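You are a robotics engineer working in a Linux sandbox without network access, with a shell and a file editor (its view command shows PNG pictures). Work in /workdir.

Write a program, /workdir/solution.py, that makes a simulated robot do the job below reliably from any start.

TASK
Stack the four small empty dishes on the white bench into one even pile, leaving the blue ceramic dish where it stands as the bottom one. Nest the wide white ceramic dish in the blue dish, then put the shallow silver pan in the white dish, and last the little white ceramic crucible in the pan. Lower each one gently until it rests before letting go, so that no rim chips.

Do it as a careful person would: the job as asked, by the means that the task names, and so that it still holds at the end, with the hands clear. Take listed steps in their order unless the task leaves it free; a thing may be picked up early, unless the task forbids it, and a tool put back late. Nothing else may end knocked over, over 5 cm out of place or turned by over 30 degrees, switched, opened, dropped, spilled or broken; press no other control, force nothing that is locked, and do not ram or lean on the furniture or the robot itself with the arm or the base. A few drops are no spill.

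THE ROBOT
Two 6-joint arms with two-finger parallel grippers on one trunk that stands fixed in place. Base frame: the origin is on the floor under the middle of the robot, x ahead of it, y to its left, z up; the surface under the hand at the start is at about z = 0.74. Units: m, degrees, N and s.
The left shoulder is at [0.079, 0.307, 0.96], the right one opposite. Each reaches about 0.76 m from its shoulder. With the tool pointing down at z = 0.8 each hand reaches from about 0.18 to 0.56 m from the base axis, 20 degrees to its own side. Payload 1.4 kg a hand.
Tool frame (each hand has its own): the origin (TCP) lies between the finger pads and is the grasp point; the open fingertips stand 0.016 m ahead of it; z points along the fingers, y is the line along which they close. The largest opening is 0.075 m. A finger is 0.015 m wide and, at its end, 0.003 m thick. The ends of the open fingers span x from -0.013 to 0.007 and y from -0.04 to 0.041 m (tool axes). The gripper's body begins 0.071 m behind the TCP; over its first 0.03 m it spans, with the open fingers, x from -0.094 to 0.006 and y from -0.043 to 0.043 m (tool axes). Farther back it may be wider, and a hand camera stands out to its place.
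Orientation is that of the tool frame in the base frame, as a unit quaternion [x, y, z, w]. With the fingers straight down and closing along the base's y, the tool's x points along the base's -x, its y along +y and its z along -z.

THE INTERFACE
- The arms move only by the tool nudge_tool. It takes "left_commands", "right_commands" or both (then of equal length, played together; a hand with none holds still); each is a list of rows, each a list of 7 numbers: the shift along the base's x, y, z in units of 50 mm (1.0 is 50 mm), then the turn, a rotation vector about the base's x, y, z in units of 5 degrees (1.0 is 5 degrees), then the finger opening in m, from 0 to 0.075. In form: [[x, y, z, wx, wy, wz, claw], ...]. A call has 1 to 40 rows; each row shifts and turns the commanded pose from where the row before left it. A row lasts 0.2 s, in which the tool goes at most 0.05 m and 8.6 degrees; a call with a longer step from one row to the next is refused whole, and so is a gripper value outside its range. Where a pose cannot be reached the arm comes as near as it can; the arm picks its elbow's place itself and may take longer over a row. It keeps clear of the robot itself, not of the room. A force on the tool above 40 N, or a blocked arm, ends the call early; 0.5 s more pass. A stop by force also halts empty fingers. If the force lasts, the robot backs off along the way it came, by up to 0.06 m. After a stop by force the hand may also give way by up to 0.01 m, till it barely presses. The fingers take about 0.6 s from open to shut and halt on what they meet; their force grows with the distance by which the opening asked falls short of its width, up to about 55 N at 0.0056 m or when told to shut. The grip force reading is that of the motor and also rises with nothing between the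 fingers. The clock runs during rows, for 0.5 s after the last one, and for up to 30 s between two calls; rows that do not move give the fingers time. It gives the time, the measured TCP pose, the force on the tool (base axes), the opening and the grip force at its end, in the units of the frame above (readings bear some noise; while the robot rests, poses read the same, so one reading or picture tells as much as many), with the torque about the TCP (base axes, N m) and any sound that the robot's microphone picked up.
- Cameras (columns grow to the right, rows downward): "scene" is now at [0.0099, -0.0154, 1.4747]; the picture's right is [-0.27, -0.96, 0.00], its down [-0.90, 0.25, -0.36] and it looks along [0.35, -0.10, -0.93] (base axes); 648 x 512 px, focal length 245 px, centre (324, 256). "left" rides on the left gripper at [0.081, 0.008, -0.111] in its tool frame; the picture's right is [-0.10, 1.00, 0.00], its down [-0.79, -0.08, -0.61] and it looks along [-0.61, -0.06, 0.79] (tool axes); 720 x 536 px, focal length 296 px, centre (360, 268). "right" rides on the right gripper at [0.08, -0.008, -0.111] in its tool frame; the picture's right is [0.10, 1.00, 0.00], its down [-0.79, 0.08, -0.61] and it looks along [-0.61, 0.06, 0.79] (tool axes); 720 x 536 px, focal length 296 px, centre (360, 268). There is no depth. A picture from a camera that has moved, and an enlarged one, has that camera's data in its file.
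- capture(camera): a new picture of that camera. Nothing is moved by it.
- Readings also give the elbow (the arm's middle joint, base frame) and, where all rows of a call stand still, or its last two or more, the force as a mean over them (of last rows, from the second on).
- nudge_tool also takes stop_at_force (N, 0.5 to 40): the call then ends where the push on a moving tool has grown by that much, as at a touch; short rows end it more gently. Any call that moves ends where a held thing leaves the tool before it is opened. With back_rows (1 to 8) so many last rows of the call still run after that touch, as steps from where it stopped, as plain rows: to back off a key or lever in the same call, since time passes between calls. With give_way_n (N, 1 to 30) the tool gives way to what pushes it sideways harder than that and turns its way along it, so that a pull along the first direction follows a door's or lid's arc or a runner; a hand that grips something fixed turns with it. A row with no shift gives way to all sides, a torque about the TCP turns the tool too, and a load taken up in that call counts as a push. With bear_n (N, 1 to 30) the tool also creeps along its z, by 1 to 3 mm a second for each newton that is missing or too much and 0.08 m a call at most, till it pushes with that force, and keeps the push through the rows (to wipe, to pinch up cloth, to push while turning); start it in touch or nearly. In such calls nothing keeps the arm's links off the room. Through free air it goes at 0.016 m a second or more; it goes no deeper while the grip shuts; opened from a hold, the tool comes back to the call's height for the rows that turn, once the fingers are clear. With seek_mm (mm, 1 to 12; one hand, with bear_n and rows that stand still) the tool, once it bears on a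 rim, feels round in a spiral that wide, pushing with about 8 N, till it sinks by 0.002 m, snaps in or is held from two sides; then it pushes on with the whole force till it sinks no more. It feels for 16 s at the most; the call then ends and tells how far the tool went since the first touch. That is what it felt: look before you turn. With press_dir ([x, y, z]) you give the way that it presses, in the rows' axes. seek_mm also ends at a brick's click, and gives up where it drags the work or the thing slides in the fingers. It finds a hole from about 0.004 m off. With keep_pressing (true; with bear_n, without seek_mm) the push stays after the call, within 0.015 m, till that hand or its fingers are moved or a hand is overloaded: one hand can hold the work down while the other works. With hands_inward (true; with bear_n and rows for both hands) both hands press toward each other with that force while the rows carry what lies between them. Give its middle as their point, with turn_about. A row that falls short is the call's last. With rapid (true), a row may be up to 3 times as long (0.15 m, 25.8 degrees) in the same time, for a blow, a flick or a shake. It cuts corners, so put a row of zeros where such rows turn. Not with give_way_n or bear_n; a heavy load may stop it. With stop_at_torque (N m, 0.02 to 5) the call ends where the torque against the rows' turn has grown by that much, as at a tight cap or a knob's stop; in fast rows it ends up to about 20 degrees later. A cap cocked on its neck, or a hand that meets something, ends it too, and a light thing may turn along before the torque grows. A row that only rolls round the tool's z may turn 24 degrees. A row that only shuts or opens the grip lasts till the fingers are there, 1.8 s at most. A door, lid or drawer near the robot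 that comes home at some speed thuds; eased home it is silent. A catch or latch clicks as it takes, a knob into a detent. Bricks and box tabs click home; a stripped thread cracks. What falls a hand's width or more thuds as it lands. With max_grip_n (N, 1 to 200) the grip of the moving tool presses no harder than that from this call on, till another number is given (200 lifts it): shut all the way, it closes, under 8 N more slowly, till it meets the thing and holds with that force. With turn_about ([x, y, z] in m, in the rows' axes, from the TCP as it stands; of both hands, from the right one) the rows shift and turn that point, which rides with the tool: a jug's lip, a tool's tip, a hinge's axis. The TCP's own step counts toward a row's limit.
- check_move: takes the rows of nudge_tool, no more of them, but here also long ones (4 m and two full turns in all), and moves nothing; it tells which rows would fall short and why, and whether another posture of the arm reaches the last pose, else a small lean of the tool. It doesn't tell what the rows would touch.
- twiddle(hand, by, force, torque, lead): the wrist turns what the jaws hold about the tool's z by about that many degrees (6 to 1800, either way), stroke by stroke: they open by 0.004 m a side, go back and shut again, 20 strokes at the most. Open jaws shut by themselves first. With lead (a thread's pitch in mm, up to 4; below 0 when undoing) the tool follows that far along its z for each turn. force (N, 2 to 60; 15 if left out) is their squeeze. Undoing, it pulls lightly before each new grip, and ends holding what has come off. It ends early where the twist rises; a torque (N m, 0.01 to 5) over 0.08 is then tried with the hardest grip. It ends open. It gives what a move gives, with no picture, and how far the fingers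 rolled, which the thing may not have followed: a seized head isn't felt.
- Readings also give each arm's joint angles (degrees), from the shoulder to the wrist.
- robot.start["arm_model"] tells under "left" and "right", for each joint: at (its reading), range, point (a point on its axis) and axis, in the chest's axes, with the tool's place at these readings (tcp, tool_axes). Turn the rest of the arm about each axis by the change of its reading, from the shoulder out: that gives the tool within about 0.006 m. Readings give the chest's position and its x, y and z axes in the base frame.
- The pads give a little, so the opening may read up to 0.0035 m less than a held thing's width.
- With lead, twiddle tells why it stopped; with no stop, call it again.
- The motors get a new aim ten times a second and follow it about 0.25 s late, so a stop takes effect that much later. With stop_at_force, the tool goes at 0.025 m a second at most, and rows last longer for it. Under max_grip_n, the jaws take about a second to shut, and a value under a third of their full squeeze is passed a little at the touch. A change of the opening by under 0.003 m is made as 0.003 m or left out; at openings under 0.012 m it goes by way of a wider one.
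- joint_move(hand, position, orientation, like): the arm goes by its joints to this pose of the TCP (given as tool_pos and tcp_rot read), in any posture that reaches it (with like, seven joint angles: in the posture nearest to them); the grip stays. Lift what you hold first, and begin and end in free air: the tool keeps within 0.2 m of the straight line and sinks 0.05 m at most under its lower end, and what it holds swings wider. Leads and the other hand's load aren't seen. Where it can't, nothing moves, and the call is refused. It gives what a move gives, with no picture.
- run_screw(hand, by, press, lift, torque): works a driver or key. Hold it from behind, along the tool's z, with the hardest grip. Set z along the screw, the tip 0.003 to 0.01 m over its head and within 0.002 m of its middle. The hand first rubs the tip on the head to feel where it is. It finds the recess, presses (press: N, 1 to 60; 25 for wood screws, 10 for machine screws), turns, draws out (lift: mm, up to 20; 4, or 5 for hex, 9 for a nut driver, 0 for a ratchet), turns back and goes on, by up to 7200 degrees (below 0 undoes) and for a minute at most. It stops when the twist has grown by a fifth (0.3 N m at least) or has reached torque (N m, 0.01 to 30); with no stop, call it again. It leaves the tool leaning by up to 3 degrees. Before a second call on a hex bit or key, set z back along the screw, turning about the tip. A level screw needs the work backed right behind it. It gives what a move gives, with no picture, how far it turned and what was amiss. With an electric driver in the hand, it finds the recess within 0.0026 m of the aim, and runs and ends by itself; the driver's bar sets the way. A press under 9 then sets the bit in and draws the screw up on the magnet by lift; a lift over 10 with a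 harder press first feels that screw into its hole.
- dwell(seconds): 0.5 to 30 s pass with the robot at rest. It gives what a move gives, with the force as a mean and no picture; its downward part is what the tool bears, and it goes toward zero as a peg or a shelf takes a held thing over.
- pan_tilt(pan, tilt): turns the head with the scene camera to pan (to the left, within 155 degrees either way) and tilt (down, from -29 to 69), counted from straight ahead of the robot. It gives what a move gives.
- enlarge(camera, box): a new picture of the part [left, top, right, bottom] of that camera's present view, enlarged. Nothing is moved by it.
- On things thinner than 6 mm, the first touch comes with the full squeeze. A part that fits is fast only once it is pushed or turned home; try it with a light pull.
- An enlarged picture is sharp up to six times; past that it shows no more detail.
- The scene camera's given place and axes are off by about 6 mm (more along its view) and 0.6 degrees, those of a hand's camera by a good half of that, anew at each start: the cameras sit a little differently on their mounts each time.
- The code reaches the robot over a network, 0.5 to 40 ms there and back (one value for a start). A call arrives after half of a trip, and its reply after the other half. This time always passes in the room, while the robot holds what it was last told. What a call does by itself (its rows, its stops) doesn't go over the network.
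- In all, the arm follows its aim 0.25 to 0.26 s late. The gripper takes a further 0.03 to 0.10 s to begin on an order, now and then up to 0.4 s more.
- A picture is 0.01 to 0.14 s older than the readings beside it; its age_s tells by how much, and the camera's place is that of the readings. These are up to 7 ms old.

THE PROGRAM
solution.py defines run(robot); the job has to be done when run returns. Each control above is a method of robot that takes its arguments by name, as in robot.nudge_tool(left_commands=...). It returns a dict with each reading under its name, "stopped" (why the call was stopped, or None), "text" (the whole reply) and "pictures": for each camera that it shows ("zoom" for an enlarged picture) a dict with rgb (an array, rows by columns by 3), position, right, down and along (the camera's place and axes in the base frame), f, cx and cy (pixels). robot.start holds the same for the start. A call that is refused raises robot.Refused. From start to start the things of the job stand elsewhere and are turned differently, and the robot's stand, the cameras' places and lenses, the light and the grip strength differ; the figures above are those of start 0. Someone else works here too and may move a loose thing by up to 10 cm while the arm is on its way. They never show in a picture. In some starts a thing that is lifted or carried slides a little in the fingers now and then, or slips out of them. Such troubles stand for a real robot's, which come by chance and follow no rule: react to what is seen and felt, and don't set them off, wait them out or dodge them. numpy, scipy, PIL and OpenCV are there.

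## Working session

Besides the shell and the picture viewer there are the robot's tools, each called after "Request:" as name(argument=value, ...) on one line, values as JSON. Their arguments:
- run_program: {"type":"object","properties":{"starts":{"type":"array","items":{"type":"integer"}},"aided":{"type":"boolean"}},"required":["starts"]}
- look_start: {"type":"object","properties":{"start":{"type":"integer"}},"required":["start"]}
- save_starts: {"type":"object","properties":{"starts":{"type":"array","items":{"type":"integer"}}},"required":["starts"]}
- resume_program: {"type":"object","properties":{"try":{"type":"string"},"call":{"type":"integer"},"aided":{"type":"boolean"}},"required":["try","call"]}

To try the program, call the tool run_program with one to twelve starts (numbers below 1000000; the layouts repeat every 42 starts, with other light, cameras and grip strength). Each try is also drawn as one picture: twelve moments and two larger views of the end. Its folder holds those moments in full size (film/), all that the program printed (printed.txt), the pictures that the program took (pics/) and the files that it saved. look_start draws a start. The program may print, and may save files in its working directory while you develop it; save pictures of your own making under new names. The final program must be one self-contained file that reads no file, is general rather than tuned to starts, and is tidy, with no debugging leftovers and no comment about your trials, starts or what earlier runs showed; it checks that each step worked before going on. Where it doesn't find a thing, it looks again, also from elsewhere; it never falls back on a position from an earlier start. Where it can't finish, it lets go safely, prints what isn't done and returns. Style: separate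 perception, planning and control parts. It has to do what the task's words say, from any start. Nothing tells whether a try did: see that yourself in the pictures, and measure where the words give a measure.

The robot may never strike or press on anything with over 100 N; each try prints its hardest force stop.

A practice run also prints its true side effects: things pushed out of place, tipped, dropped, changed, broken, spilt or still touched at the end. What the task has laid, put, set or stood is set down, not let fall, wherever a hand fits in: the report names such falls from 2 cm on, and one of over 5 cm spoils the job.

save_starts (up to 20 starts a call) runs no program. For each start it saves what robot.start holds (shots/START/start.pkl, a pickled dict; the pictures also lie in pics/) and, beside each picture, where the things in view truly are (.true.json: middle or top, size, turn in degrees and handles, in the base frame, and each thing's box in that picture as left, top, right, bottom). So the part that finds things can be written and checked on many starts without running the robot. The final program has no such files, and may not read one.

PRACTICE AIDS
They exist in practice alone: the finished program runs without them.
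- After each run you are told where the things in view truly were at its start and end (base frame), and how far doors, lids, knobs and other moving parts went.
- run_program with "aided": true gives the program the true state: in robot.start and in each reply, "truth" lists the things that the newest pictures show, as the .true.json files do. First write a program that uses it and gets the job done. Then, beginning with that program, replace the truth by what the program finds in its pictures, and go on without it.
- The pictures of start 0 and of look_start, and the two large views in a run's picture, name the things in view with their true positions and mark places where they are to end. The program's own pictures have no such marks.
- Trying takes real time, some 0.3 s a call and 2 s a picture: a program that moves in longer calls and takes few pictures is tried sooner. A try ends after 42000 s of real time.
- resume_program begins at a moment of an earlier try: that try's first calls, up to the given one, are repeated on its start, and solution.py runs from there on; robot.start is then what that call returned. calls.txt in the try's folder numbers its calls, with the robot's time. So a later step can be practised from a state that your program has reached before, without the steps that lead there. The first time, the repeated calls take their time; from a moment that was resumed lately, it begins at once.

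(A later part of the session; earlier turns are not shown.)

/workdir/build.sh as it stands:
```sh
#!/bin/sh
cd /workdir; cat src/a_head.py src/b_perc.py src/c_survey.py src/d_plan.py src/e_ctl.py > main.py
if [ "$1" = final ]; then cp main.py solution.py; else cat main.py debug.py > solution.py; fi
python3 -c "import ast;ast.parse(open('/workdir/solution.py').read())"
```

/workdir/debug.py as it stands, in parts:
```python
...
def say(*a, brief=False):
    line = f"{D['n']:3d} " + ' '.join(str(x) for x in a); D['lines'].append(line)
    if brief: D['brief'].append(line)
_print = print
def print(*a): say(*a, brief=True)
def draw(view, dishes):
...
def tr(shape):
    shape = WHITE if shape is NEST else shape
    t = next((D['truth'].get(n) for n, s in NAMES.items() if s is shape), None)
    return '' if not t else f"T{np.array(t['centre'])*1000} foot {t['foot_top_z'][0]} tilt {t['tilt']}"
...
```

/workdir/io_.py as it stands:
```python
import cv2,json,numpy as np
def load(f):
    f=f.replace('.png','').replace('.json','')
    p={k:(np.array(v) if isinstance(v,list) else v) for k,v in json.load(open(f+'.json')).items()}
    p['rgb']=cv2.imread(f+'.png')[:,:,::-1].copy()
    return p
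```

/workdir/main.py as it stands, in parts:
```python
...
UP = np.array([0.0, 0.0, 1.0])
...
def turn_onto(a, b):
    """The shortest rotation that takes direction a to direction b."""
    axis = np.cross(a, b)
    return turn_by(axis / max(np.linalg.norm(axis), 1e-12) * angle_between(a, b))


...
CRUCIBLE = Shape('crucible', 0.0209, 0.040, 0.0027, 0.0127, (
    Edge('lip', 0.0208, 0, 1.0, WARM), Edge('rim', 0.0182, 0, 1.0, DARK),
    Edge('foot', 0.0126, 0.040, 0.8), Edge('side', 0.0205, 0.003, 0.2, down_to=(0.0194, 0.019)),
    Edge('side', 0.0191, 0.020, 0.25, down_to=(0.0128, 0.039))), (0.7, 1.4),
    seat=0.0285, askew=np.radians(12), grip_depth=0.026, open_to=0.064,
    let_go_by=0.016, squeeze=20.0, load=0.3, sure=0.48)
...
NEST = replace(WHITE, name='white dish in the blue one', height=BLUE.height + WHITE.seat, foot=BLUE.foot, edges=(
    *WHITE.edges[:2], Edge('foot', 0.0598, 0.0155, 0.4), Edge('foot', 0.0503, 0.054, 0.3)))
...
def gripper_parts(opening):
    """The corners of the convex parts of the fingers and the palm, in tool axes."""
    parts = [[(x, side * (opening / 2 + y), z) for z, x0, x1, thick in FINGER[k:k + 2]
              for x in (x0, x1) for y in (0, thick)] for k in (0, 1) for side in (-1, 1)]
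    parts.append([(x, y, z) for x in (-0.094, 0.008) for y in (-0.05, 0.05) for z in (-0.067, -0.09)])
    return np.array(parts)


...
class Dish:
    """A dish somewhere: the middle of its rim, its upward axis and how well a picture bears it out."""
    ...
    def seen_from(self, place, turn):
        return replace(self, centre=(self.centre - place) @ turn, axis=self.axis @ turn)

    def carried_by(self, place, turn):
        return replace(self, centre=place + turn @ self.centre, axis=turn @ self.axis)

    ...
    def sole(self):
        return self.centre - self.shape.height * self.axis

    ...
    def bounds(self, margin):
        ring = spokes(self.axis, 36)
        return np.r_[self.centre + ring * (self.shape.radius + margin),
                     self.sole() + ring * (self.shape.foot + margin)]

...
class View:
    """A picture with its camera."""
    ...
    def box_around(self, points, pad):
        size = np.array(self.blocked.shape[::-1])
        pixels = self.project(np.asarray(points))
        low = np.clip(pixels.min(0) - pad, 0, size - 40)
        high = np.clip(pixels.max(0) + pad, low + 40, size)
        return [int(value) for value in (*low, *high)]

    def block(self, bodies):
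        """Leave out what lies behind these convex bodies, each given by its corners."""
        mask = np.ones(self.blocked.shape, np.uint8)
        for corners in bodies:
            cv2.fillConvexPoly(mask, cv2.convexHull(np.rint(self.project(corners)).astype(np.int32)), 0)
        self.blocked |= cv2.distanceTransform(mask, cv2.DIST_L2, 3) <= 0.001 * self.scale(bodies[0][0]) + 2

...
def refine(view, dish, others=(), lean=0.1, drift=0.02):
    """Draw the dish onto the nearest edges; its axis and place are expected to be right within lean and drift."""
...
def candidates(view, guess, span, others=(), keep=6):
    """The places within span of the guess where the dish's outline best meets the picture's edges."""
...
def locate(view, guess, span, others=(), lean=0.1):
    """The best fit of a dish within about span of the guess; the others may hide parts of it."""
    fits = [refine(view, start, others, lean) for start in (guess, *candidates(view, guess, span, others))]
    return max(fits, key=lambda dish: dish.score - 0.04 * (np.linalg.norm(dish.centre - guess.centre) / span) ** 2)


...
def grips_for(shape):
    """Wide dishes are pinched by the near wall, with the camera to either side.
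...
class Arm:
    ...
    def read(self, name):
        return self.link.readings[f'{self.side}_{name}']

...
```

```bash
cd /workdir && python3 - <<'EOF'
import glob,re,numpy as np
def vec(s): return np.array([float(x) for x in s.split()])
R={}
H={'white':30,'pan':13.5,'crucible':40}
for f in sorted(glob.glob('/workdir/runs/02[02458]*/log.txt')):
    first=False
    for l in open(f):
        m=re.search(r'PLAN (\w+)',l)
        if m: name=m.group(1); first=True; gripped=False
        m=re.search(r'fit (\w+) +\S+ \[(.*?)\].*foot (\S+)',l)
        if m and first and m.group(1)[:3]==name[:3]:
            if not gripped: z0=vec(m.group(2))[2]-740-H[name]; z1=None
            elif z1 is None: z1=vec(m.group(2))[2]-H[name]-float(m.group(3))*1000
            else: z2=vec(m.group(2))[2]-H[name]
        if 'fingers (0.0, 7)' in l: gripped=True
        m=re.search(r'held .* true \[(.*?)\]',l)
        if m and first and z1 is not None:
            first=False; c=vec(m.group(1))[2]-H[name]; top=780 if name=='white' else 795.5
            R.setdefault(name,[]).append((c,z0,z1,z2-top))
for k,v in R.items():
    v=np.array(v); print(k,len(v),'sd',v[:,0].std().round(1),'read clearance mean/sd',v[:,3].mean().round(1),v[:,3].std().round(1),'corr',np.corrcoef(v.T)[0].round(2))
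    for cols in([1],[2],[2,3]):
        A=np.c_[v[:,cols],np.ones(len(v))]; w=np.linalg.lstsq(A,v[:,0],rcond=None)[0]; print('   ',cols,w.round(2),(A@w-v[:,0]).std().round(1))
EOF
cat >> debug.py <<'EOF'
_run2 = run
def run(robot):
    if 'left' not in robot.start.get('pictures', {}):
        robot.start['pictures'] = {s: robot.capture(camera=s)['pictures'][s] for s in ('left', 'right')}
    _run2(robot)
EOF
./build.sh
```

```text
white 45 sd 5.9 read clearance mean/sd 28.4 6.2 corr [ 1.   -0.28 -0.33  0.74]
    [1] [-0.43 27.71] 5.7
    [2] [-0.44 28.72] 5.6
    [2, 3] [-0.8   0.87  5.31] 2.2
pan 45 sd 6.5 read clearance mean/sd 25.0 3.2 corr [ 1.   -0.78 -0.79  0.41]
    [1] [-1.01 24.3 ] 4.1
    [2] [-0.99 27.57] 4.0
    [2, 3] [-0.98  0.8   7.66] 3.1
crucible 45 sd 5.4 read clearance mean/sd 26.0 3.9 corr [ 1.   -0.8  -0.79  0.24]
    [1] [-0.86 26.37] 3.3
    [2] [-0.76 27.56] 3.4
    [2, 3] [-0.79  0.45 16.03] 2.9
```

Request:
resume_program(try="027_start1006", call=61, aided=true)

```text
start 1006: the program ran to its end; ended at 178 s after 52 calls; force stops 0; side effects: weighing pan was let fall 4 cm into its place; picture: runs/030_start1006/film.png
truly, at the start (base frame, m): etching dish middle [0.555, -0.081, 0.755], turned -84.0 degrees; rinsing dish middle [0.449, -0.295, 0.76], turned -3.0 degrees; weighing pan middle [0.579, -0.395, 0.748], turned 179.0 degrees; crucible middle [0.478, 0.165, 0.76], turned -60.0 degrees; lower grip lever middle [0.642, -0.231, 0.872], turned to 0.0 degrees (shut 0.0, open 55.0); upper grip lever middle [0.642, -0.428, 0.922], turned to 0.0 degrees (shut 0.0, open 55.0); upper left grip jaw middle [0.688, -0.314, 0.995], slid to 0.0 (shut 0.0, open 0.003); upper right grip jaw middle [0.688,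 -0.345, 0.995], slid to 0.0 (shut 0.0, open 0.003); lower left grip jaw middle [0.688, -0.314, 0.859], slid to 0.0 (shut 0.0, open 0.003); lower right grip jaw middle [0.688, -0.345, 0.859], slid to 0.0 (shut 0.0, open 0.003)
truly, at the end (base frame, m): etching dish middle [0.448, -0.295, 0.779], turned -103.0 degrees; rinsing dish middle [0.448, -0.296, 0.76], turned -2.0 degrees; weighing pan middle [0.448, -0.302, 0.775], turned -171.0 degrees; crucible middle [0.45, -0.296, 0.792], turned -136.0 degrees
truly, parts that move: lower grip lever turns from 0 (shut) to 55 (open) degrees: 0 at the start, 0 to 0 on the way, 0 at the end; upper grip lever turns from 0 (shut) to 55 (open) degrees: 0 at the start, 0 to 0 on the way, 0 at the end; upper left grip jaw slides from 0 (shut) to 3 (open) mm: 0 at the start, 0 to 0 on the way, 0 at the end; upper right grip jaw slides from 0 (shut) to 3 (open) mm: 0 at the start, 0 to 0 on the way, 0 at the end; lower left grip jaw slides from 0 (shut) to 3 (open) mm: 0 at the start, 0 to 0 on the way, 0 at the end; lower right grip jaw slides from 0 (shut) to 3 (open) mm: 0 at the start, 0 to 0 on the way, 0 at the end; test speed dial turns from 0 (shut) to 240 (open) degrees: 120 at the start, 120 to 120 on the way, 120 at the end; tensile test button slides from 0 (shut) to 4 (open) mm: -0 at the start, -0 to -0 on the way, -0 at the end
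 50 The four dishes are in one even pile.
 50 END off [ 0  1 14] [ 0 -6  2] [ 2  0 32]
```

```bash
cd /workdir && cat > t28.py <<'EOF'
from t9 import *
np.set_printoptions(precision=1,suppress=True)
import json
base=Dish(NEST,np.array([.448,-.296,.794]),UP)
for f in ['097','099','101','103','107','110','114','117']:
    v=View(load(f'runs/027_start1006/pics/{f}_zoom'))
    # tool pose from the camera
    L=np.array([[0.10,1.0,0.0],[-0.79,0.08,-0.61],[-0.61,0.06,0.79]]); u,_,w=np.linalg.svd(L); L=u@w
    if f=='097':
        s=View(load('runs/027_start1006/pics/000_right')); 
    import itertools
    turn=None
    j=json.load(open(f'runs/027_start1006/pics/{f}_zoom.json'))
    turn=v.axes.T@L; place=v.eye-turn@np.array([.08,-.008,-.111])
    g=grips_for(CRUCIBLE)[2].dish.carried_by(place,turn)
    h=locate(v,g,.015,lean=.2); v.block([h.bounds(0)]); v.block(place+gripper_parts(.04)@turn.T); base=locate(v,base,.03)
    R=turn_onto(base.axis,UP)
    print(f,'held',round(h.score,2),h.seen_from(place,turn).centre*1000,'base',round(base.score,2),base.centre*1000,np.degrees(base.axis[:2]),'rel sole',R@(h.sole()-base.centre)*1000,'tilt',np.degrees((R@h.axis)[:2]))
EOF
python3 t28.py
```

```text
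097 held 0.64 [-9.2  0.  -2.9] base 0.46 [ 451.9 -295.8  792.3] [-1.  -1.1] rel sole [ 6.6  7.7 16.1] tilt [-11.4  13. ]
099 held 0.58 [-10.    0.1  -2.8] base 0.49 [ 452.5 -296.4  792.9] [-1.1 -1. ] rel sole [ 6.6 -9.5  9.9] tilt [-12.4  12.9]
101 held 0.59 [-9.8  0.1 -3.3] base 0.47 [ 452.1 -296.   791.8] [-0.8 -1.2] rel sole [14.9 -6.3 -1.5] tilt [-10.5   9.2]
103 held 0.59 [-9.7  0.1 -3.5] base 0.49 [ 451.9 -294.4  792.1] [-1.  -1.1] rel sole [  9.9  -6.4 -11.2] tilt [-10.7   9.5]
107 held 0.62 [-9.7  0.1 -3.6] base 0.5 [ 450.5 -295.7  791.7] [-1.  -0.7] rel sole [ 20.4  -5.4 -19. ] tilt [-12.9   9.4]
110 held 0.61 [-9.7  0.1 -3.4] base 0.49 [ 450.7 -295.4  791.5] [-0.9 -0.9] rel sole [ 21.1  -5.6 -18.8] tilt [-13.2   9.6]
114 held 0.63 [-9.7  0.2 -3.5] base 0.49 [ 450.9 -296.   791.4] [-0.9 -1.1] rel sole [ 21.4  -5.7 -18.5] tilt [-13.4  10. ]
117 held 0.61 [-9.9  0.  -3.8] base 0.51 [ 451.2 -295.4  790.8] [-0.9 -1.1] rel sole [ 26.6  -6.  -18.6] tilt [-12.8   9. ]
```

```bash
cd /workdir && cat > t28.py <<'EOF'
from t9 import *
exec(open('debug.py').read().split('def tr(')[0].replace('def print(*a): say(*a, brief=True)',''))
np.set_printoptions(precision=1,suppress=True)
L=np.array([[0.10,1.0,0.0],[-0.79,0.08,-0.61],[-0.61,0.06,0.79]]); u,_,w=np.linalg.svd(L); L=u@w
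ims=[]; g=grips_for(CRUCIBLE)[2].dish
for f in ['090','094','097','107']:
    v=View(load(f'runs/027_start1006/pics/{f}_zoom'))
    turn=v.axes.T@L; place=v.eye-turn@np.array([.08,-.008,-.111])
    v.block(place+gripper_parts(.064 if f=='090' else .0445)@turn.T)
    G=g.carried_by(place,turn)
    fits=[refine(v,s,lean=.2) for s in (G,*candidates(v,G,.015))]
    print(f,'nominal',g.centre*1000,np.degrees(np.arcsin(g.axis[:2])))
    for h in fits: t=h.seen_from(place,turn); print('   ',round(h.score,2),t.centre*1000,np.degrees(np.arcsin(t.axis[:2])))
    h=locate(v,G,.015,lean=.2); g=h.seen_from(place,turn)
    im=draw(v,[h]); b=v.box_around(h.bounds(.008),0); im=im[b[1]:b[3],b[0]:b[2]]; ims.append(cv2.resize(im,(300,330)))
cv2.imwrite('/tmp/m.png',np.hstack(ims))
EOF
python3 t28.py
```

```text
090 nominal [-9.2  0.  -5.5] [-38.   0.]
    0.61 [-10.1   1.4  -4.9] [-38.2   0.4]
    0.61 [-10.1   1.4  -4.9] [-38.2   0.4]
    0.61 [-10.1   1.4  -4.9] [-38.2   0.4]
    0.38 [-30.2 -12.6   6.7] [-38.2   3.4]
    0.36 [-12.6 -10.4 -12.1] [-39.9   3. ]
    0.4 [ -5.5  -0.5 -21.7] [-36.4  -1.5]
    0.39 [ -7.2   0.2 -19.7] [-39.5  -0.3]
094 nominal [-10.1   1.4  -4.9] [-38.2   0.4]
    0.46 [-9.9  1.4 -3.6] [-29.6   4. ]
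    0.46 [-11.9  -4.7 -12.5] [-43.2  -7.5]
    0.4 [-11.8   2.   -2.9] [-32.9   4.2]
    0.43 [ -5.2  -2.6 -19.8] [-43.4  -6.7]
    0.41 [-12.6   0.8   5.6] [-26.    1.5]
    0.48 [ -4.8  -6.5 -19.8] [-43.8  -7.4]
    0.47 [-24.2  -6.5   1.8] [-42.9  -5.2]
097 nominal [-9.9  1.4 -3.6] [-29.6   4. ]
    0.65 [-9.1  0.1 -3. ] [-25.5   0.4]
    0.65 [-9.2  0.1 -2.9] [-25.5   0.3]
    0.47 [-16.9   2.2  -6.1] [-33.   -0.4]
    0.61 [ -0.9   0.8 -17.7] [-20.6   2.8]
    0.65 [-9.1  0.1 -3. ] [-25.5   0.4]
    0.65 [-9.1  0.1 -3. ] [-25.5   0.4]
    0.47 [ -7.8   1.6 -16.2] [-33.4   4.9]
107 nominal [-9.2  0.1 -2.9] [-25.5   0.3]
    0.65 [-9.5  0.1 -3.7] [-28.3   0.9]
    0.64 [-9.6  0.1 -3.6] [-28.3   0.8]
    0.65 [-9.5  0.1 -3.8] [-28.3   0.9]
    0.65 [-9.5  0.1 -3.8] [-28.3   0.9]
    0.52 [ -4.1   4.  -30. ] [-26.    5.7]
    0.49 [-34.5   0.7   0.4] [-22.4   4.2]
    0.46 [-13.3  -5.2 -20.1] [-27.1  -0.8]
```

View /tmp/m.png

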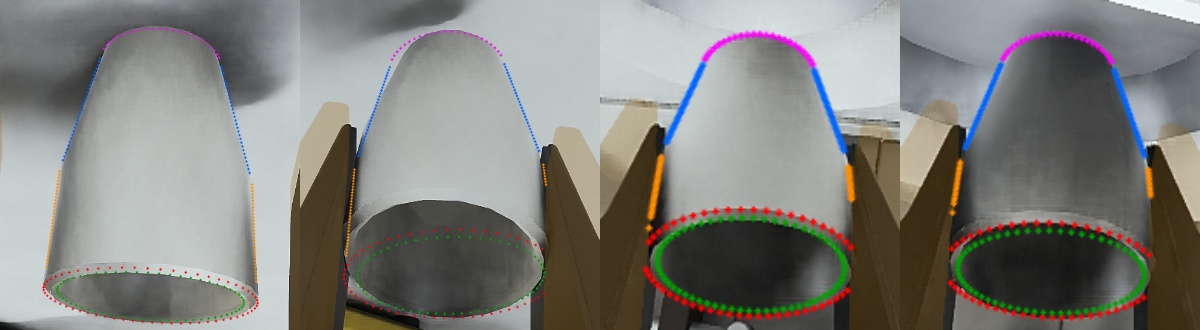

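```bash
cd /workdir; ls; wc -l src/*.py good_v1.py solution.py; cat build.sh
```

```text
__pycache__
brief.sh
build.sh
ctl.py
debug.py
dev.py
drop.py
e1.py
e2.py
e3.py
e4.py
ed.py
fits.pkl
good_v1.py
io_.py
kin.py
lg.py
main.py
mkdrop.sh
mont.py
per.py
pics
plot.py
prof.py
reach.py
runs
shots
show.py
solution.py
src
st.py
start0
t1.py
t10.py
t11.py
t12.py
t13.py
t14.py
t15.py
t16.py
t17.py
t18.py
t19.py
t2.py
t20.py
t21.py
t22.py
t23.py
t24.py
t25.py
t26.py
t27.py
t28.py
t3.py
t4.py
t5.py
t6.py
t7.py
t8.py
t9.py
tab.py
v
   247 src/a_head.py
   242 src/b_perc.py
   176 src/c_survey.py
   214 src/d_plan.py
   514 src/e_ctl.py
  1393 good_v1.py
  1497 solution.py
  4283 total
#!/bin/sh
cd /workdir; cat src/a_head.py src/b_perc.py src/c_survey.py src/d_plan.py src/e_ctl.py > main.py
if [ "$1" = final ]; then cp main.py solution.py; else cat main.py debug.py > solution.py; fi
python3 -c "import ast;ast.parse(open('/workdir/solution.py').read())"
```

```bash
cd /workdir; cat src/a_head.py src/b_perc.py
```

```text
"""Stack the four dishes: white dish in the blue one, then the pan, then the crucible.

Perception fits models of the dishes to the edges in a picture. The head camera
finds them; the hand cameras measure them against the fingertips, because the
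read pose of a hand is off by more than a rim grip allows. Planning picks the
hand and the side to grip from. Control moves the soft arms and checks each step.
Lengths are in metres and angles in radians.
"""
from collections import Counter
from contextlib import suppress
from dataclasses import dataclass, replace

import cv2
import numpy as np
from scipy import ndimage
from scipy.spatial.transform import Rotation

BENCH = 0.74
UP = np.array([0.0, 0.0, 1.0])


class Trouble(Exception):
    """A step did not work; the job looks again and goes on from what it sees."""


class Unseen(Trouble):
    """The head camera does not show a dish."""


class Blocked(Trouble):
    """The hand has run into something."""


# ------------------------------------------------------------------ geometry

def unit(vector):
    return np.asarray(vector, float) / np.linalg.norm(vector)


def heading(azimuth):
    return np.array([np.cos(azimuth), np.sin(azimuth), 0.0])


def turn_by(vector):
    """The rotation matrix of a rotation vector."""
    angle = np.linalg.norm(vector)
    if angle < 1e-12:
        return np.eye(3)
    x, y, z = vector / angle
    cross = np.array([[0, -z, y], [z, 0, -x], [-y, x, 0]])
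    return np.eye(3) + np.sin(angle) * cross + (1 - np.cos(angle)) * cross @ cross


def turn_vector(matrix):
    return Rotation.from_matrix(matrix).as_rotvec()


def angle_between(a, b):
    return np.arctan2(np.linalg.norm(np.cross(a, b)), a @ b)


def turn_onto(a, b):
    """The shortest rotation that takes direction a to direction b."""
    axis = np.cross(a, b)
    return turn_by(axis / max(np.linalg.norm(axis), 1e-12) * angle_between(a, b))


def across(axis):
    """Two unit vectors at right angles to the axis and to each other."""
    first = unit(np.cross([0.0, 1.0, 0.0] if abs(axis[1]) < 0.9 else [1.0, 0.0, 0.0], axis))
    return first, np.cross(axis, first)


def spokes(axis, count):
    first, second = across(axis)
    angles = np.arange(count) * 2 * np.pi / count
    return np.cos(angles)[:, None] * first + np.sin(angles)[:, None] * second


def apart(a, b):
    """The level distance between two points."""
    return np.linalg.norm((a - b)[..., :2], axis=-1)


@dataclass(frozen=True, eq=False)
class Block:
    """A box in the room that the hand has to stay out of."""
    low: np.ndarray
    high: np.ndarray

    def distance(self, points):
        gaps = np.maximum(self.low - points, points - self.high)
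        return np.linalg.norm(np.maximum(gaps, 0), axis=-1) + np.minimum(gaps.max(-1), 0)


# ------------------------------------------------------ the dishes and the hand

GREY = (1 / 3, 1 / 3, 1 / 3)
DARK = (-1 / 3, -1 / 3, -1 / 3)
WARM = (0.6, 0.4, 0.0)


@dataclass(frozen=True)
class Edge:
    """A circle on a dish that shows as an edge, or the side outline from there down to a second circle.

    The inner side of a 'rim' edge is brighter in the tint; other edges may step either way.
    """
    part: str
    radius: float
    depth: float
    weight: float
    tint: tuple = GREY
    down_to: tuple = None


@dataclass(frozen=True)
class Shape:
    name: str
    radius: float
    height: float
    wall: float
    foot: float
    edges: tuple
    shade: tuple             # the range of its brightness, as a share of the bench's
    seat: float = 0.0        # height of its rim over the rim of the dish that it nests in
    askew: float = 0.0       # from this tilt on it does not sit evenly
    flare: float = 0.0       # lean of the wall where it is pinched; 0 if it is gripped whole
    grip_depth: float = 0.0  # how far below the rim the fingertips go
    open_to: float = 0.0     # finger opening on the way in
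    let_go_by: float = 0.0   # by how much the fingers open to let it go
    aside: float = 0.0       # how far off centre it is set down, to leave room for the outer finger
    squeeze: float = 200.0   # limit of the grip force in newtons
    load: float = 0.0        # weight in newtons
    sure: float = 0.42       # the least score of a fit that is believed


BLUE = Shape('blue dish', 0.0598, 0.040, 0.0021, 0.0500, (
    Edge('rim', 0.0598, 0, 1.0, (-0.3, 0.3, 0.7)), Edge('rim', 0.0577, 0, 0.6, (-0.7, -0.3, 0.0)),
    Edge('floor', 0.0488, 0.037, 0.4), Edge('foot', 0.0503, 0.0385, 0.4)), (0.6, 1.4))
WHITE = Shape('white dish', 0.0598, 0.030, 0.0023, 0.0520, (
    Edge('rim', 0.0598, 0, 1.0, WARM), Edge('rim', 0.0575, 0, 0.5, DARK),
    Edge('floor', 0.0488, 0.027, 0.4), Edge('foot', 0.0526, 0.0275, 0.3)), (0.6, 1.5),
    seat=0.0155, askew=np.radians(4), flare=np.radians(15), grip_depth=0.010, open_to=0.028,
    let_go_by=0.014, load=2.0)
PAN = Shape('pan', 0.0447, 0.0135, 0.0011, 0.0387, (
    Edge('rim', 0.0447, 0, 1.0), Edge('rim', 0.0436, 0, 1.0, DARK),
    Edge('floor', 0.0385, 0.012, 0.7), Edge('foot', 0.0387, 0.0125, 0.2)), (0.35, 1.1),
    seat=-0.0115, askew=np.radians(6), flare=np.radians(19), grip_depth=0.007, open_to=0.021,
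    let_go_by=0.0035, aside=0.003, load=0.1)
CRUCIBLE = Shape('crucible', 0.0209, 0.040, 0.0027, 0.0127, (
    Edge('lip', 0.0208, 0, 1.0, WARM), Edge('rim', 0.0182, 0, 1.0, DARK),
    Edge('foot', 0.0126, 0.040, 0.8), Edge('side', 0.0205, 0.003, 0.2, down_to=(0.0194, 0.019)),
    Edge('side', 0.0191, 0.020, 0.25, down_to=(0.0128, 0.039))), (0.7, 1.4),
    seat=0.0285, askew=np.radians(12), grip_depth=0.026, open_to=0.064,
    let_go_by=0.016, squeeze=20.0, load=0.3, sure=0.48)
PILE = (BLUE, WHITE, PAN, CRUCIBLE)
NEST = replace(WHITE, name='white dish in the blue one', height=BLUE.height + WHITE.seat, foot=BLUE.foot, edges=(
    *WHITE.edges[:2], Edge('foot', 0.0598, 0.0155, 0.4), Edge('foot', 0.0503, 0.054, 0.3)))

TIP = np.array([0.0068, 0.0, 0.015])  # the corner of a fingertip that the hand camera sees, tool axes
TIP_MID = np.array([-0.003, 0.0, 0.015])  # the middle of the fingertips
TIP_GAP = 0.003                       # by so much these corners stand wider than the opening
FINGER = ((0.017, 0.0, 0.008, 0.003), (-0.012, -0.022, 0.008, 0.009),
          (-0.067, -0.06, 0.010, 0.023))  # cross-sections: z, from x, to x, thickness


def gripper_parts(opening):
    """The corners of the convex parts of the fingers and the palm, in tool axes."""
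    parts = [[(x, side * (opening / 2 + y), z) for z, x0, x1, thick in FINGER[k:k + 2]
              for x in (x0, x1) for y in (0, thick)] for k in (0, 1) for side in (-1, 1)]
    parts.append([(x, y, z) for x in (-0.094, 0.008) for y in (-0.05, 0.05) for z in (-0.067, -0.09)])
    return np.array(parts)


def hand_points(opening):
    """Points that fill the room taken by the hand, its wrist and its camera, in tool axes."""
    sections = [[(x, y, z) for x in np.linspace(back, 0.008, 5) for y in np.linspace(-half, half, 7)]
                for z, back, half in ((0.017, -0.013, opening / 2 + 0.004), (-0.071, -0.094, 0.055),
                                      (-0.1, -0.094, 0.05), (-0.12, -0.08, 0.04), (-0.2, -0.08, 0.04))]
    camera = np.array([0.086, 0.0, -0.119]) + 0.032 * np.r_[np.eye(3), -np.eye(3)]
    return np.r_[np.linspace(sections[:-1], sections[1:], 6).reshape(-1, 3), camera]


@dataclass(frozen=True, eq=False)
class Dish:
    """A dish somewhere: the middle of its rim, its upward axis and how well a picture bears it out."""
    shape: Shape
    centre: np.ndarray
    axis: np.ndarray
    score: float = 0.0

    def sure(self):
        return self.score > self.shape.sure

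    def likely(self):
        """Whether the fit is good enough, given that the dish was expected there."""
        return self.score > self.shape.sure - 0.1

    def moved(self, shift):
        return replace(self, centre=self.centre + shift)

    def seen_from(self, place, turn):
        return replace(self, centre=(self.centre - place) @ turn, axis=self.axis @ turn)

    def carried_by(self, place, turn):
        return replace(self, centre=place + turn @ self.centre, axis=turn @ self.axis)

    def seat_for(self, shape):
        return Dish(shape, self.centre + shape.seat * self.axis, self.axis)

    def tilt(self):
        return angle_between(self.axis, UP)

    def sole(self):
        return self.centre - self.shape.height * self.axis

    def tipped(self, turn):
        """The dish turned about the middle of its sole."""
        return replace(self, centre=self.sole() + self.shape.height * turn @ self.axis, axis=turn @ self.axis)

    def bounds(self, margin):
        ring = spokes(self.axis, 36)
        return np.r_[self.centre + ring * (self.shape.radius + margin),
                     self.sole() + ring * (self.shape.foot + margin)]

    def distance(self, points):
        """How far the points are from the cylinder that holds the dish."""
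        out = apart(points, self.centre) - self.shape.radius
        over = points[..., 2] - self.centre[2]
        return np.where((out > 0) & (over > 0), np.hypot(out, over), np.maximum(out, over))

    def hides(self, eye, points, margin=0.001):
        """Which of the points the dish hides from the eye."""
        shape, rays = self.shape, points - eye
        depths = np.linspace(0, shape.height, 8)[:, None]
        sink = -(rays @ self.axis)
        reach = (depths - (self.centre - eye) @ self.axis) / np.where(np.abs(sink) < 1e-9, 1e-9, sink)
        off = np.linalg.norm(eye + reach[..., None] * rays - (self.centre - depths * self.axis)[:, None], axis=-1)
        before = (reach > 0) & (reach < 0.995)
        within = before & (off < shape.radius + (shape.foot - shape.radius) * depths / shape.height + margin)
        through_mouth = (off[0] < shape.radius - shape.wall - margin) & (within == before).all(0) & ~before[-1]
        return within.any(0) & ~(before[0] & through_mouth)


def standing(shape, point):
    return Dish(shape, np.array([point[0], point[1], BENCH + shape.height]), UP)


# ---------------------------------------------------------------- perception

class View:
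    """A picture with its camera."""

    def __init__(self, picture):
        self.rgb = picture['rgb'].astype(np.float32)
        self.eye = np.array(picture['position'], float)
        left, _, right = np.linalg.svd(np.array([picture[key] for key in ('right', 'down', 'along')], float))
        self.axes = left @ right
        self.focal = picture['f']
        self.middle = np.array([picture['cx'], picture['cy']]) - 0.5
        self.blocked = np.zeros(self.rgb.shape[:2], bool)
        self._slopes = {}

    def to_pixels(self, local):
        return self.middle + self.focal * local[..., :2] / np.maximum(local[..., 2:], 1e-3)

    def project(self, points):
        return self.to_pixels((points - self.eye) @ self.axes.T)

    def rays(self, pixels):
        flat = (pixels - self.middle) / self.focal
        return np.concatenate([flat, np.ones_like(flat[..., :1])], -1) @ self.axes

    def at_height(self, point, height):
        """The point at this height that lies on the same line of sight."""
        return self.eye + (point - self.eye) * (height - self.eye[2]) / (point[2] - self.eye[2])

    def scale(self, point):
        """Pixels per metre at the point."""
        return self.focal / max((point - self.eye) @ self.axes[2], 0.02)

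    def box_around(self, points, pad):
        size = np.array(self.blocked.shape[::-1])
        pixels = self.project(np.asarray(points))
        low = np.clip(pixels.min(0) - pad, 0, size - 40)
        high = np.clip(pixels.max(0) + pad, low + 40, size)
        return [int(value) for value in (*low, *high)]

    def block(self, bodies):
        """Leave out what lies behind these convex bodies, each given by its corners."""
        mask = np.ones(self.blocked.shape, np.uint8)
        for corners in bodies:
            cv2.fillConvexPoly(mask, cv2.convexHull(np.rint(self.project(corners)).astype(np.int32)), 0)
        self.blocked |= cv2.distanceTransform(mask, cv2.DIST_L2, 3) <= 0.001 * self.scale(bodies[0][0]) + 2

    def shows(self, pixels):
        height, width = self.blocked.shape
        u, v = np.rint(pixels[..., 0]).astype(int), np.rint(pixels[..., 1]).astype(int)
        inside = (u >= 3) & (u < width - 3) & (v >= 3) & (v < height - 3)
        return inside & ~self.blocked[np.clip(v, 0, height - 1), np.clip(u, 0, width - 1)]

    @staticmethod
    def sample(image, pixels):
        flat = pixels.reshape(-1, pixels.shape[-2], 2).astype(np.float32)
        values = cv2.remap(image, flat, None, cv2.INTER_LINEAR, borderMode=cv2.BORDER_REPLICATE)
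        return values.reshape(*pixels.shape[:-1], -1)

    def colours(self, points):
        return self.sample(self.rgb, self.project(points))

    def contrast(self, edge, pixels, outward, blur=1.0):
        """The height of the step across the edge at these pixels, in grey levels."""
        key = (edge.tint, round(blur, 1))
        if key not in self._slopes:
            smooth = cv2.GaussianBlur(self.rgb @ np.float32(edge.tint), (0, 0), key[1])
            self._slopes[key] = np.dstack([cv2.Sobel(smooth, -1, 1, 0), cv2.Sobel(smooth, -1, 0, 1)]) * key[1] * 0.31
        step = -(self.sample(self._slopes[key], pixels) * outward).sum(-1) * self.shows(pixels)
        return step if edge.part == 'rim' else np.abs(step)


def squash(step, knee=6.0):
    return step / (np.abs(step) + knee)


def side_lines(eye, dish, edge, count):
    """Points down both sides of a conical wall where the line of sight grazes it, with the ways out and along."""
    (radius, depth), sight = edge.down_to, eye - dish.centre + edge.depth * dish.axis
    slope, level = (edge.radius - radius) / (depth - edge.depth), sight - (sight @ dish.axis) * dish.axis
    cos = min((edge.radius + slope * sight @ dish.axis) / np.linalg.norm(level), 0.9)
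    sides = np.repeat([-1, 1], count // 2)[:, None] * np.cross(dish.axis, unit(level))
    radial = cos * unit(level) + np.sqrt(1 - cos ** 2) * sides
    along = -dish.axis - slope * radial
    down = np.abs(np.linspace(-1, 1, count))[:, None] * (depth - edge.depth)
    return dish.centre - edge.depth * dish.axis + edge.radius * radial + down * along, radial, along


def outline(view, dish, edge, others, count=120):
    """Points along an edge, their pixels, the outward normals in the picture, and which are in plain sight."""
    shape = dish.shape
    if edge.down_to:
        points, radial, along = side_lines(view.eye, dish, edge, count)
    else:
        radial = spokes(dish.axis, count)
        points, along = dish.centre - edge.depth * dish.axis + edge.radius * radial, np.cross(dish.axis, radial)
    pixels = view.project(points)
    along = view.project(points + 1e-4 * along) - pixels
    normals = along[:, ::-1] * [1, -1] / np.maximum(np.linalg.norm(along, axis=1, keepdims=True), 1e-12)
    normals *= np.sign(((view.project(points + 1e-4 * radial) - pixels) * normals).sum(1))[:, None]
    seen = np.ones(count, bool)
    if edge.part == 'floor':
        seen = ~dish.hides(view.eye, points - 0.002 * radial + 0.001 * dish.axis)
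    elif edge.part == 'foot':
        facing = radial - dish.axis * (shape.radius - shape.foot) / shape.height
        sight = view.eye - points
        seen = (facing * sight).sum(1) > 0.1 * np.linalg.norm(sight, axis=1)
    for other in others:
        seen &= ~other.hides(view.eye, points)
    return points, pixels, normals, seen


def agreement(view, dish, others=()):
    """From 0 to 1: how much of the dish's visible outline lies on edges of the picture."""
    total, weight = 0.0, 15.0
    for edge in dish.shape.edges:
        _, pixels, normals, seen = outline(view, dish, edge, others)
        seen &= view.shows(pixels)
        near = pixels + np.array([-1.0, 0.0, 1.0])[:, None, None] * normals
        step = ndimage.uniform_filter1d(view.contrast(edge, near, normals), 3, axis=1, mode='wrap').max(0)
        total += edge.weight * squash(np.maximum(step, 0))[seen].sum()
        weight += edge.weight * seen.sum()
    return total / weight


def nearest_edges(view, edge, pixels, normals, spread):
    """For each outline pixel: how far along its normal the best edge lies, and how good that edge is."""
    shifts = np.linspace(-2.5, 2.5, 25) * spread
    step = view.contrast(edge, pixels + shifts[:, None, None] * normals, normals, 1.0 if spread < 3 else 1.5)
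    step = np.maximum(ndimage.uniform_filter1d(step, 3, axis=1, mode='wrap'), 0)
    low, mid, high = step[:-2], step[1:-1], step[2:]
    merit = ((mid > low) & (mid >= high)) * squash(mid, 10.0) * np.exp(-0.25 * (shifts[1:-1, None] / spread) ** 2)
    best = merit.argmax(0), np.arange(len(pixels))
    fine = 0.5 * (high - low)[best] / np.maximum((2 * mid - low - high)[best], 1e-6)
    return shifts[best[0] + 1] + np.clip(fine, -0.5, 0.5) * (shifts[1] - shifts[0]), merit[best]


def refine(view, dish, others=(), lean=0.1, drift=0.02):
    """Draw the dish onto the nearest edges; its axis and place are expected to be right within lean and drift."""
    expected = dish
    prior = np.array([drift, drift, drift, lean, lean]) ** -2
    for reach in (0.003, 0.003, 0.002, 0.002, 0.0012, 0.0012, 0.0007, 0.0007, 0.0004, 0.0004):
        spread = max(reach * view.scale(dish.centre), 1.0)
        tips = np.array(across(dish.axis))
        rows, misses, weights = [], [], []
        for edge in dish.shape.edges:
            points, pixels, normals, seen = outline(view, dish, edge, others)
            miss, merit = nearest_edges(view, edge, pixels, normals, spread)
            moves = [*np.eye(3), *(np.cross(tip, points - dish.centre) for tip in tips)]
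            rows.append(np.stack([((view.project(points + 1e-5 * move) - pixels) * normals).sum(1) * 1e5
                                  for move in moves], 1))
            misses.append(miss)
            weights.append(edge.weight * merit * (seen & view.shows(pixels)))
        rows, miss, weight = np.vstack(rows), np.concatenate(misses), np.concatenate(weights)
        pull = prior * np.r_[expected.centre - dish.centre, tips @ np.cross(dish.axis, expected.axis)]
        change = np.zeros(5)
        for _ in range(4):
            trust = 0.3 * weight / (spread ** 2 + ((miss - rows @ change) / 0.6) ** 2)
            change = np.linalg.solve(rows.T @ (trust[:, None] * rows) + np.diag(prior), rows.T @ (trust * miss) + pull)
        dish = replace(dish, centre=dish.centre + change[:3], axis=turn_by(change[3:] @ tips) @ dish.axis)
    return replace(dish, score=agreement(view, dish, others))


def candidates(view, guess, span, others=(), keep=6):
    """The places within span of the guess where the dish's outline best meets the picture's edges."""
    sight = unit(guess.centre - view.eye)
    first, second = across(sight)
    grid = np.arange(-span, span + 1e-6, 0.0015)
    depths = np.linspace(-span, span, 2 * int(span / 0.005) + 3)
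    centres = guess.centre + depths[:, None, None, None] * sight + grid[:, None, None] * first + grid[:, None] * second
    local = ((centres - view.eye) @ view.axes.T).astype(np.float32)
    blur = float(np.clip(0.0009 * view.scale(guess.centre), 1.0, 3.0))
    total = np.zeros(centres.shape[:3], np.float32)
    for edge in guess.shape.edges:
        points, _, normals, seen = outline(view, guess, edge, others, 36)
        for point, normal in zip(points[seen], normals[seen]):
            pixels = view.to_pixels(local + view.axes @ (point - guess.centre))
            total += edge.weight * squash(view.contrast(edge, pixels, normal, blur))
    peaks = np.argwhere(total == ndimage.maximum_filter(total, (3, 5, 5)))
    peaks = peaks[np.argsort(-total[tuple(peaks.T)])[:keep]]
    return [replace(guess, centre=centres[tuple(peak)]) for peak in peaks]


def locate(view, guess, span, others=(), lean=0.1):
    """The best fit of a dish within about span of the guess; the others may hide parts of it."""
    fits = [refine(view, start, others, lean) for start in (guess, *candidates(view, guess, span, others))]
    return max(fits, key=lambda dish: dish.score - 0.04 * (np.linalg.norm(dish.centre - guess.centre) / span) ** 2)


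def follow(view, dish):
    """The fit of a standing dish that was measured a moment ago, of which only an arc may show."""
    fit = refine(view, dish, lean=0.01, drift=0.0015)
    near = locate(view, dish, 0.012, lean=0.02)
    fit = near if near.score > fit.score + 0.03 else fit
    if not fit.sure() and (far := locate(view, dish, 0.035)).sure() and far.score > fit.score + 0.1:
        return far
    return fit


def recheck(view, dish, others=()):
    """A held dish as it was, unless the picture shows that it has slid in the fingers."""
    fit, score = locate(view, dish, 0.015, others, lean=0.2), agreement(view, dish, others)
    return fit if fit.score > score + 0.07 else replace(dish, score=score)


def find_fingertips(view, place, turn, opening):
    """The lines of sight to both fingertips in tool axes, or None unless both stand out clearly."""
    grey, zoom, tips = cv2.GaussianBlur(view.rgb.mean(2), (0, 0), 0.8), 3, []
    for side in (-1, 1):
        tip = place + turn @ (TIP + [0, side * (opening + TIP_GAP) / 2, 0])
        mm = view.scale(tip) * 1e-3 * zoom
        size = int(30 * mm / zoom)
        centre = view.project(tip) + [0, 3 * mm / zoom]
        patch = cv2.resize(cv2.getRectSubPix(grey, (size, size), tuple(centre)), None, fx=zoom, fy=zoom)
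        dark, light = np.percentile(patch[-size:], 8), np.median(patch[:size])
        labels, _ = ndimage.label(patch < dark + 0.3 * (light - dark))
        rows, columns = np.nonzero(labels == np.bincount(labels[-size:].ravel(), minlength=2)[1:].argmax() + 1)
        if light < 1.5 * dark or not len(rows) or rows.min() == 0:
            return None
        top = rows.min()
        narrow, wide = (np.sum(rows == top + int(below * mm)) / mm for below in (2, 6))
        if not (2.0 < narrow < 5.5 and 4.0 < wide < 10.5):
            return None
        spot = np.array([columns[rows < top + 1.5 * mm].mean(), top])
        tips.append(centre + (spot - (size * zoom - 1) / 2) / zoom)
    return view.rays(np.array(tips)) @ turn


def eye_from_fingertips(sightings):
    """Where the hand camera sits in tool axes, from (opening, lines of sight) pairs; None if they disagree."""
    rows, values = [[0, 0, 0, 0.1]], [0.1 * TIP_GAP]
    for opening, rays in sightings:
        for side, ray in zip((-1, 1), rays):
            for normal in across(unit(ray)):
                rows.append([*normal, -side * normal[1] / 2])
                values.append(normal @ (TIP + [0, side * opening / 2, 0]))
    solution = np.linalg.lstsq(rows, values, rcond=None)[0]
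    return solution[:3] if np.abs(np.array(rows) @ solution - values).max() < 0.0005 else None
```

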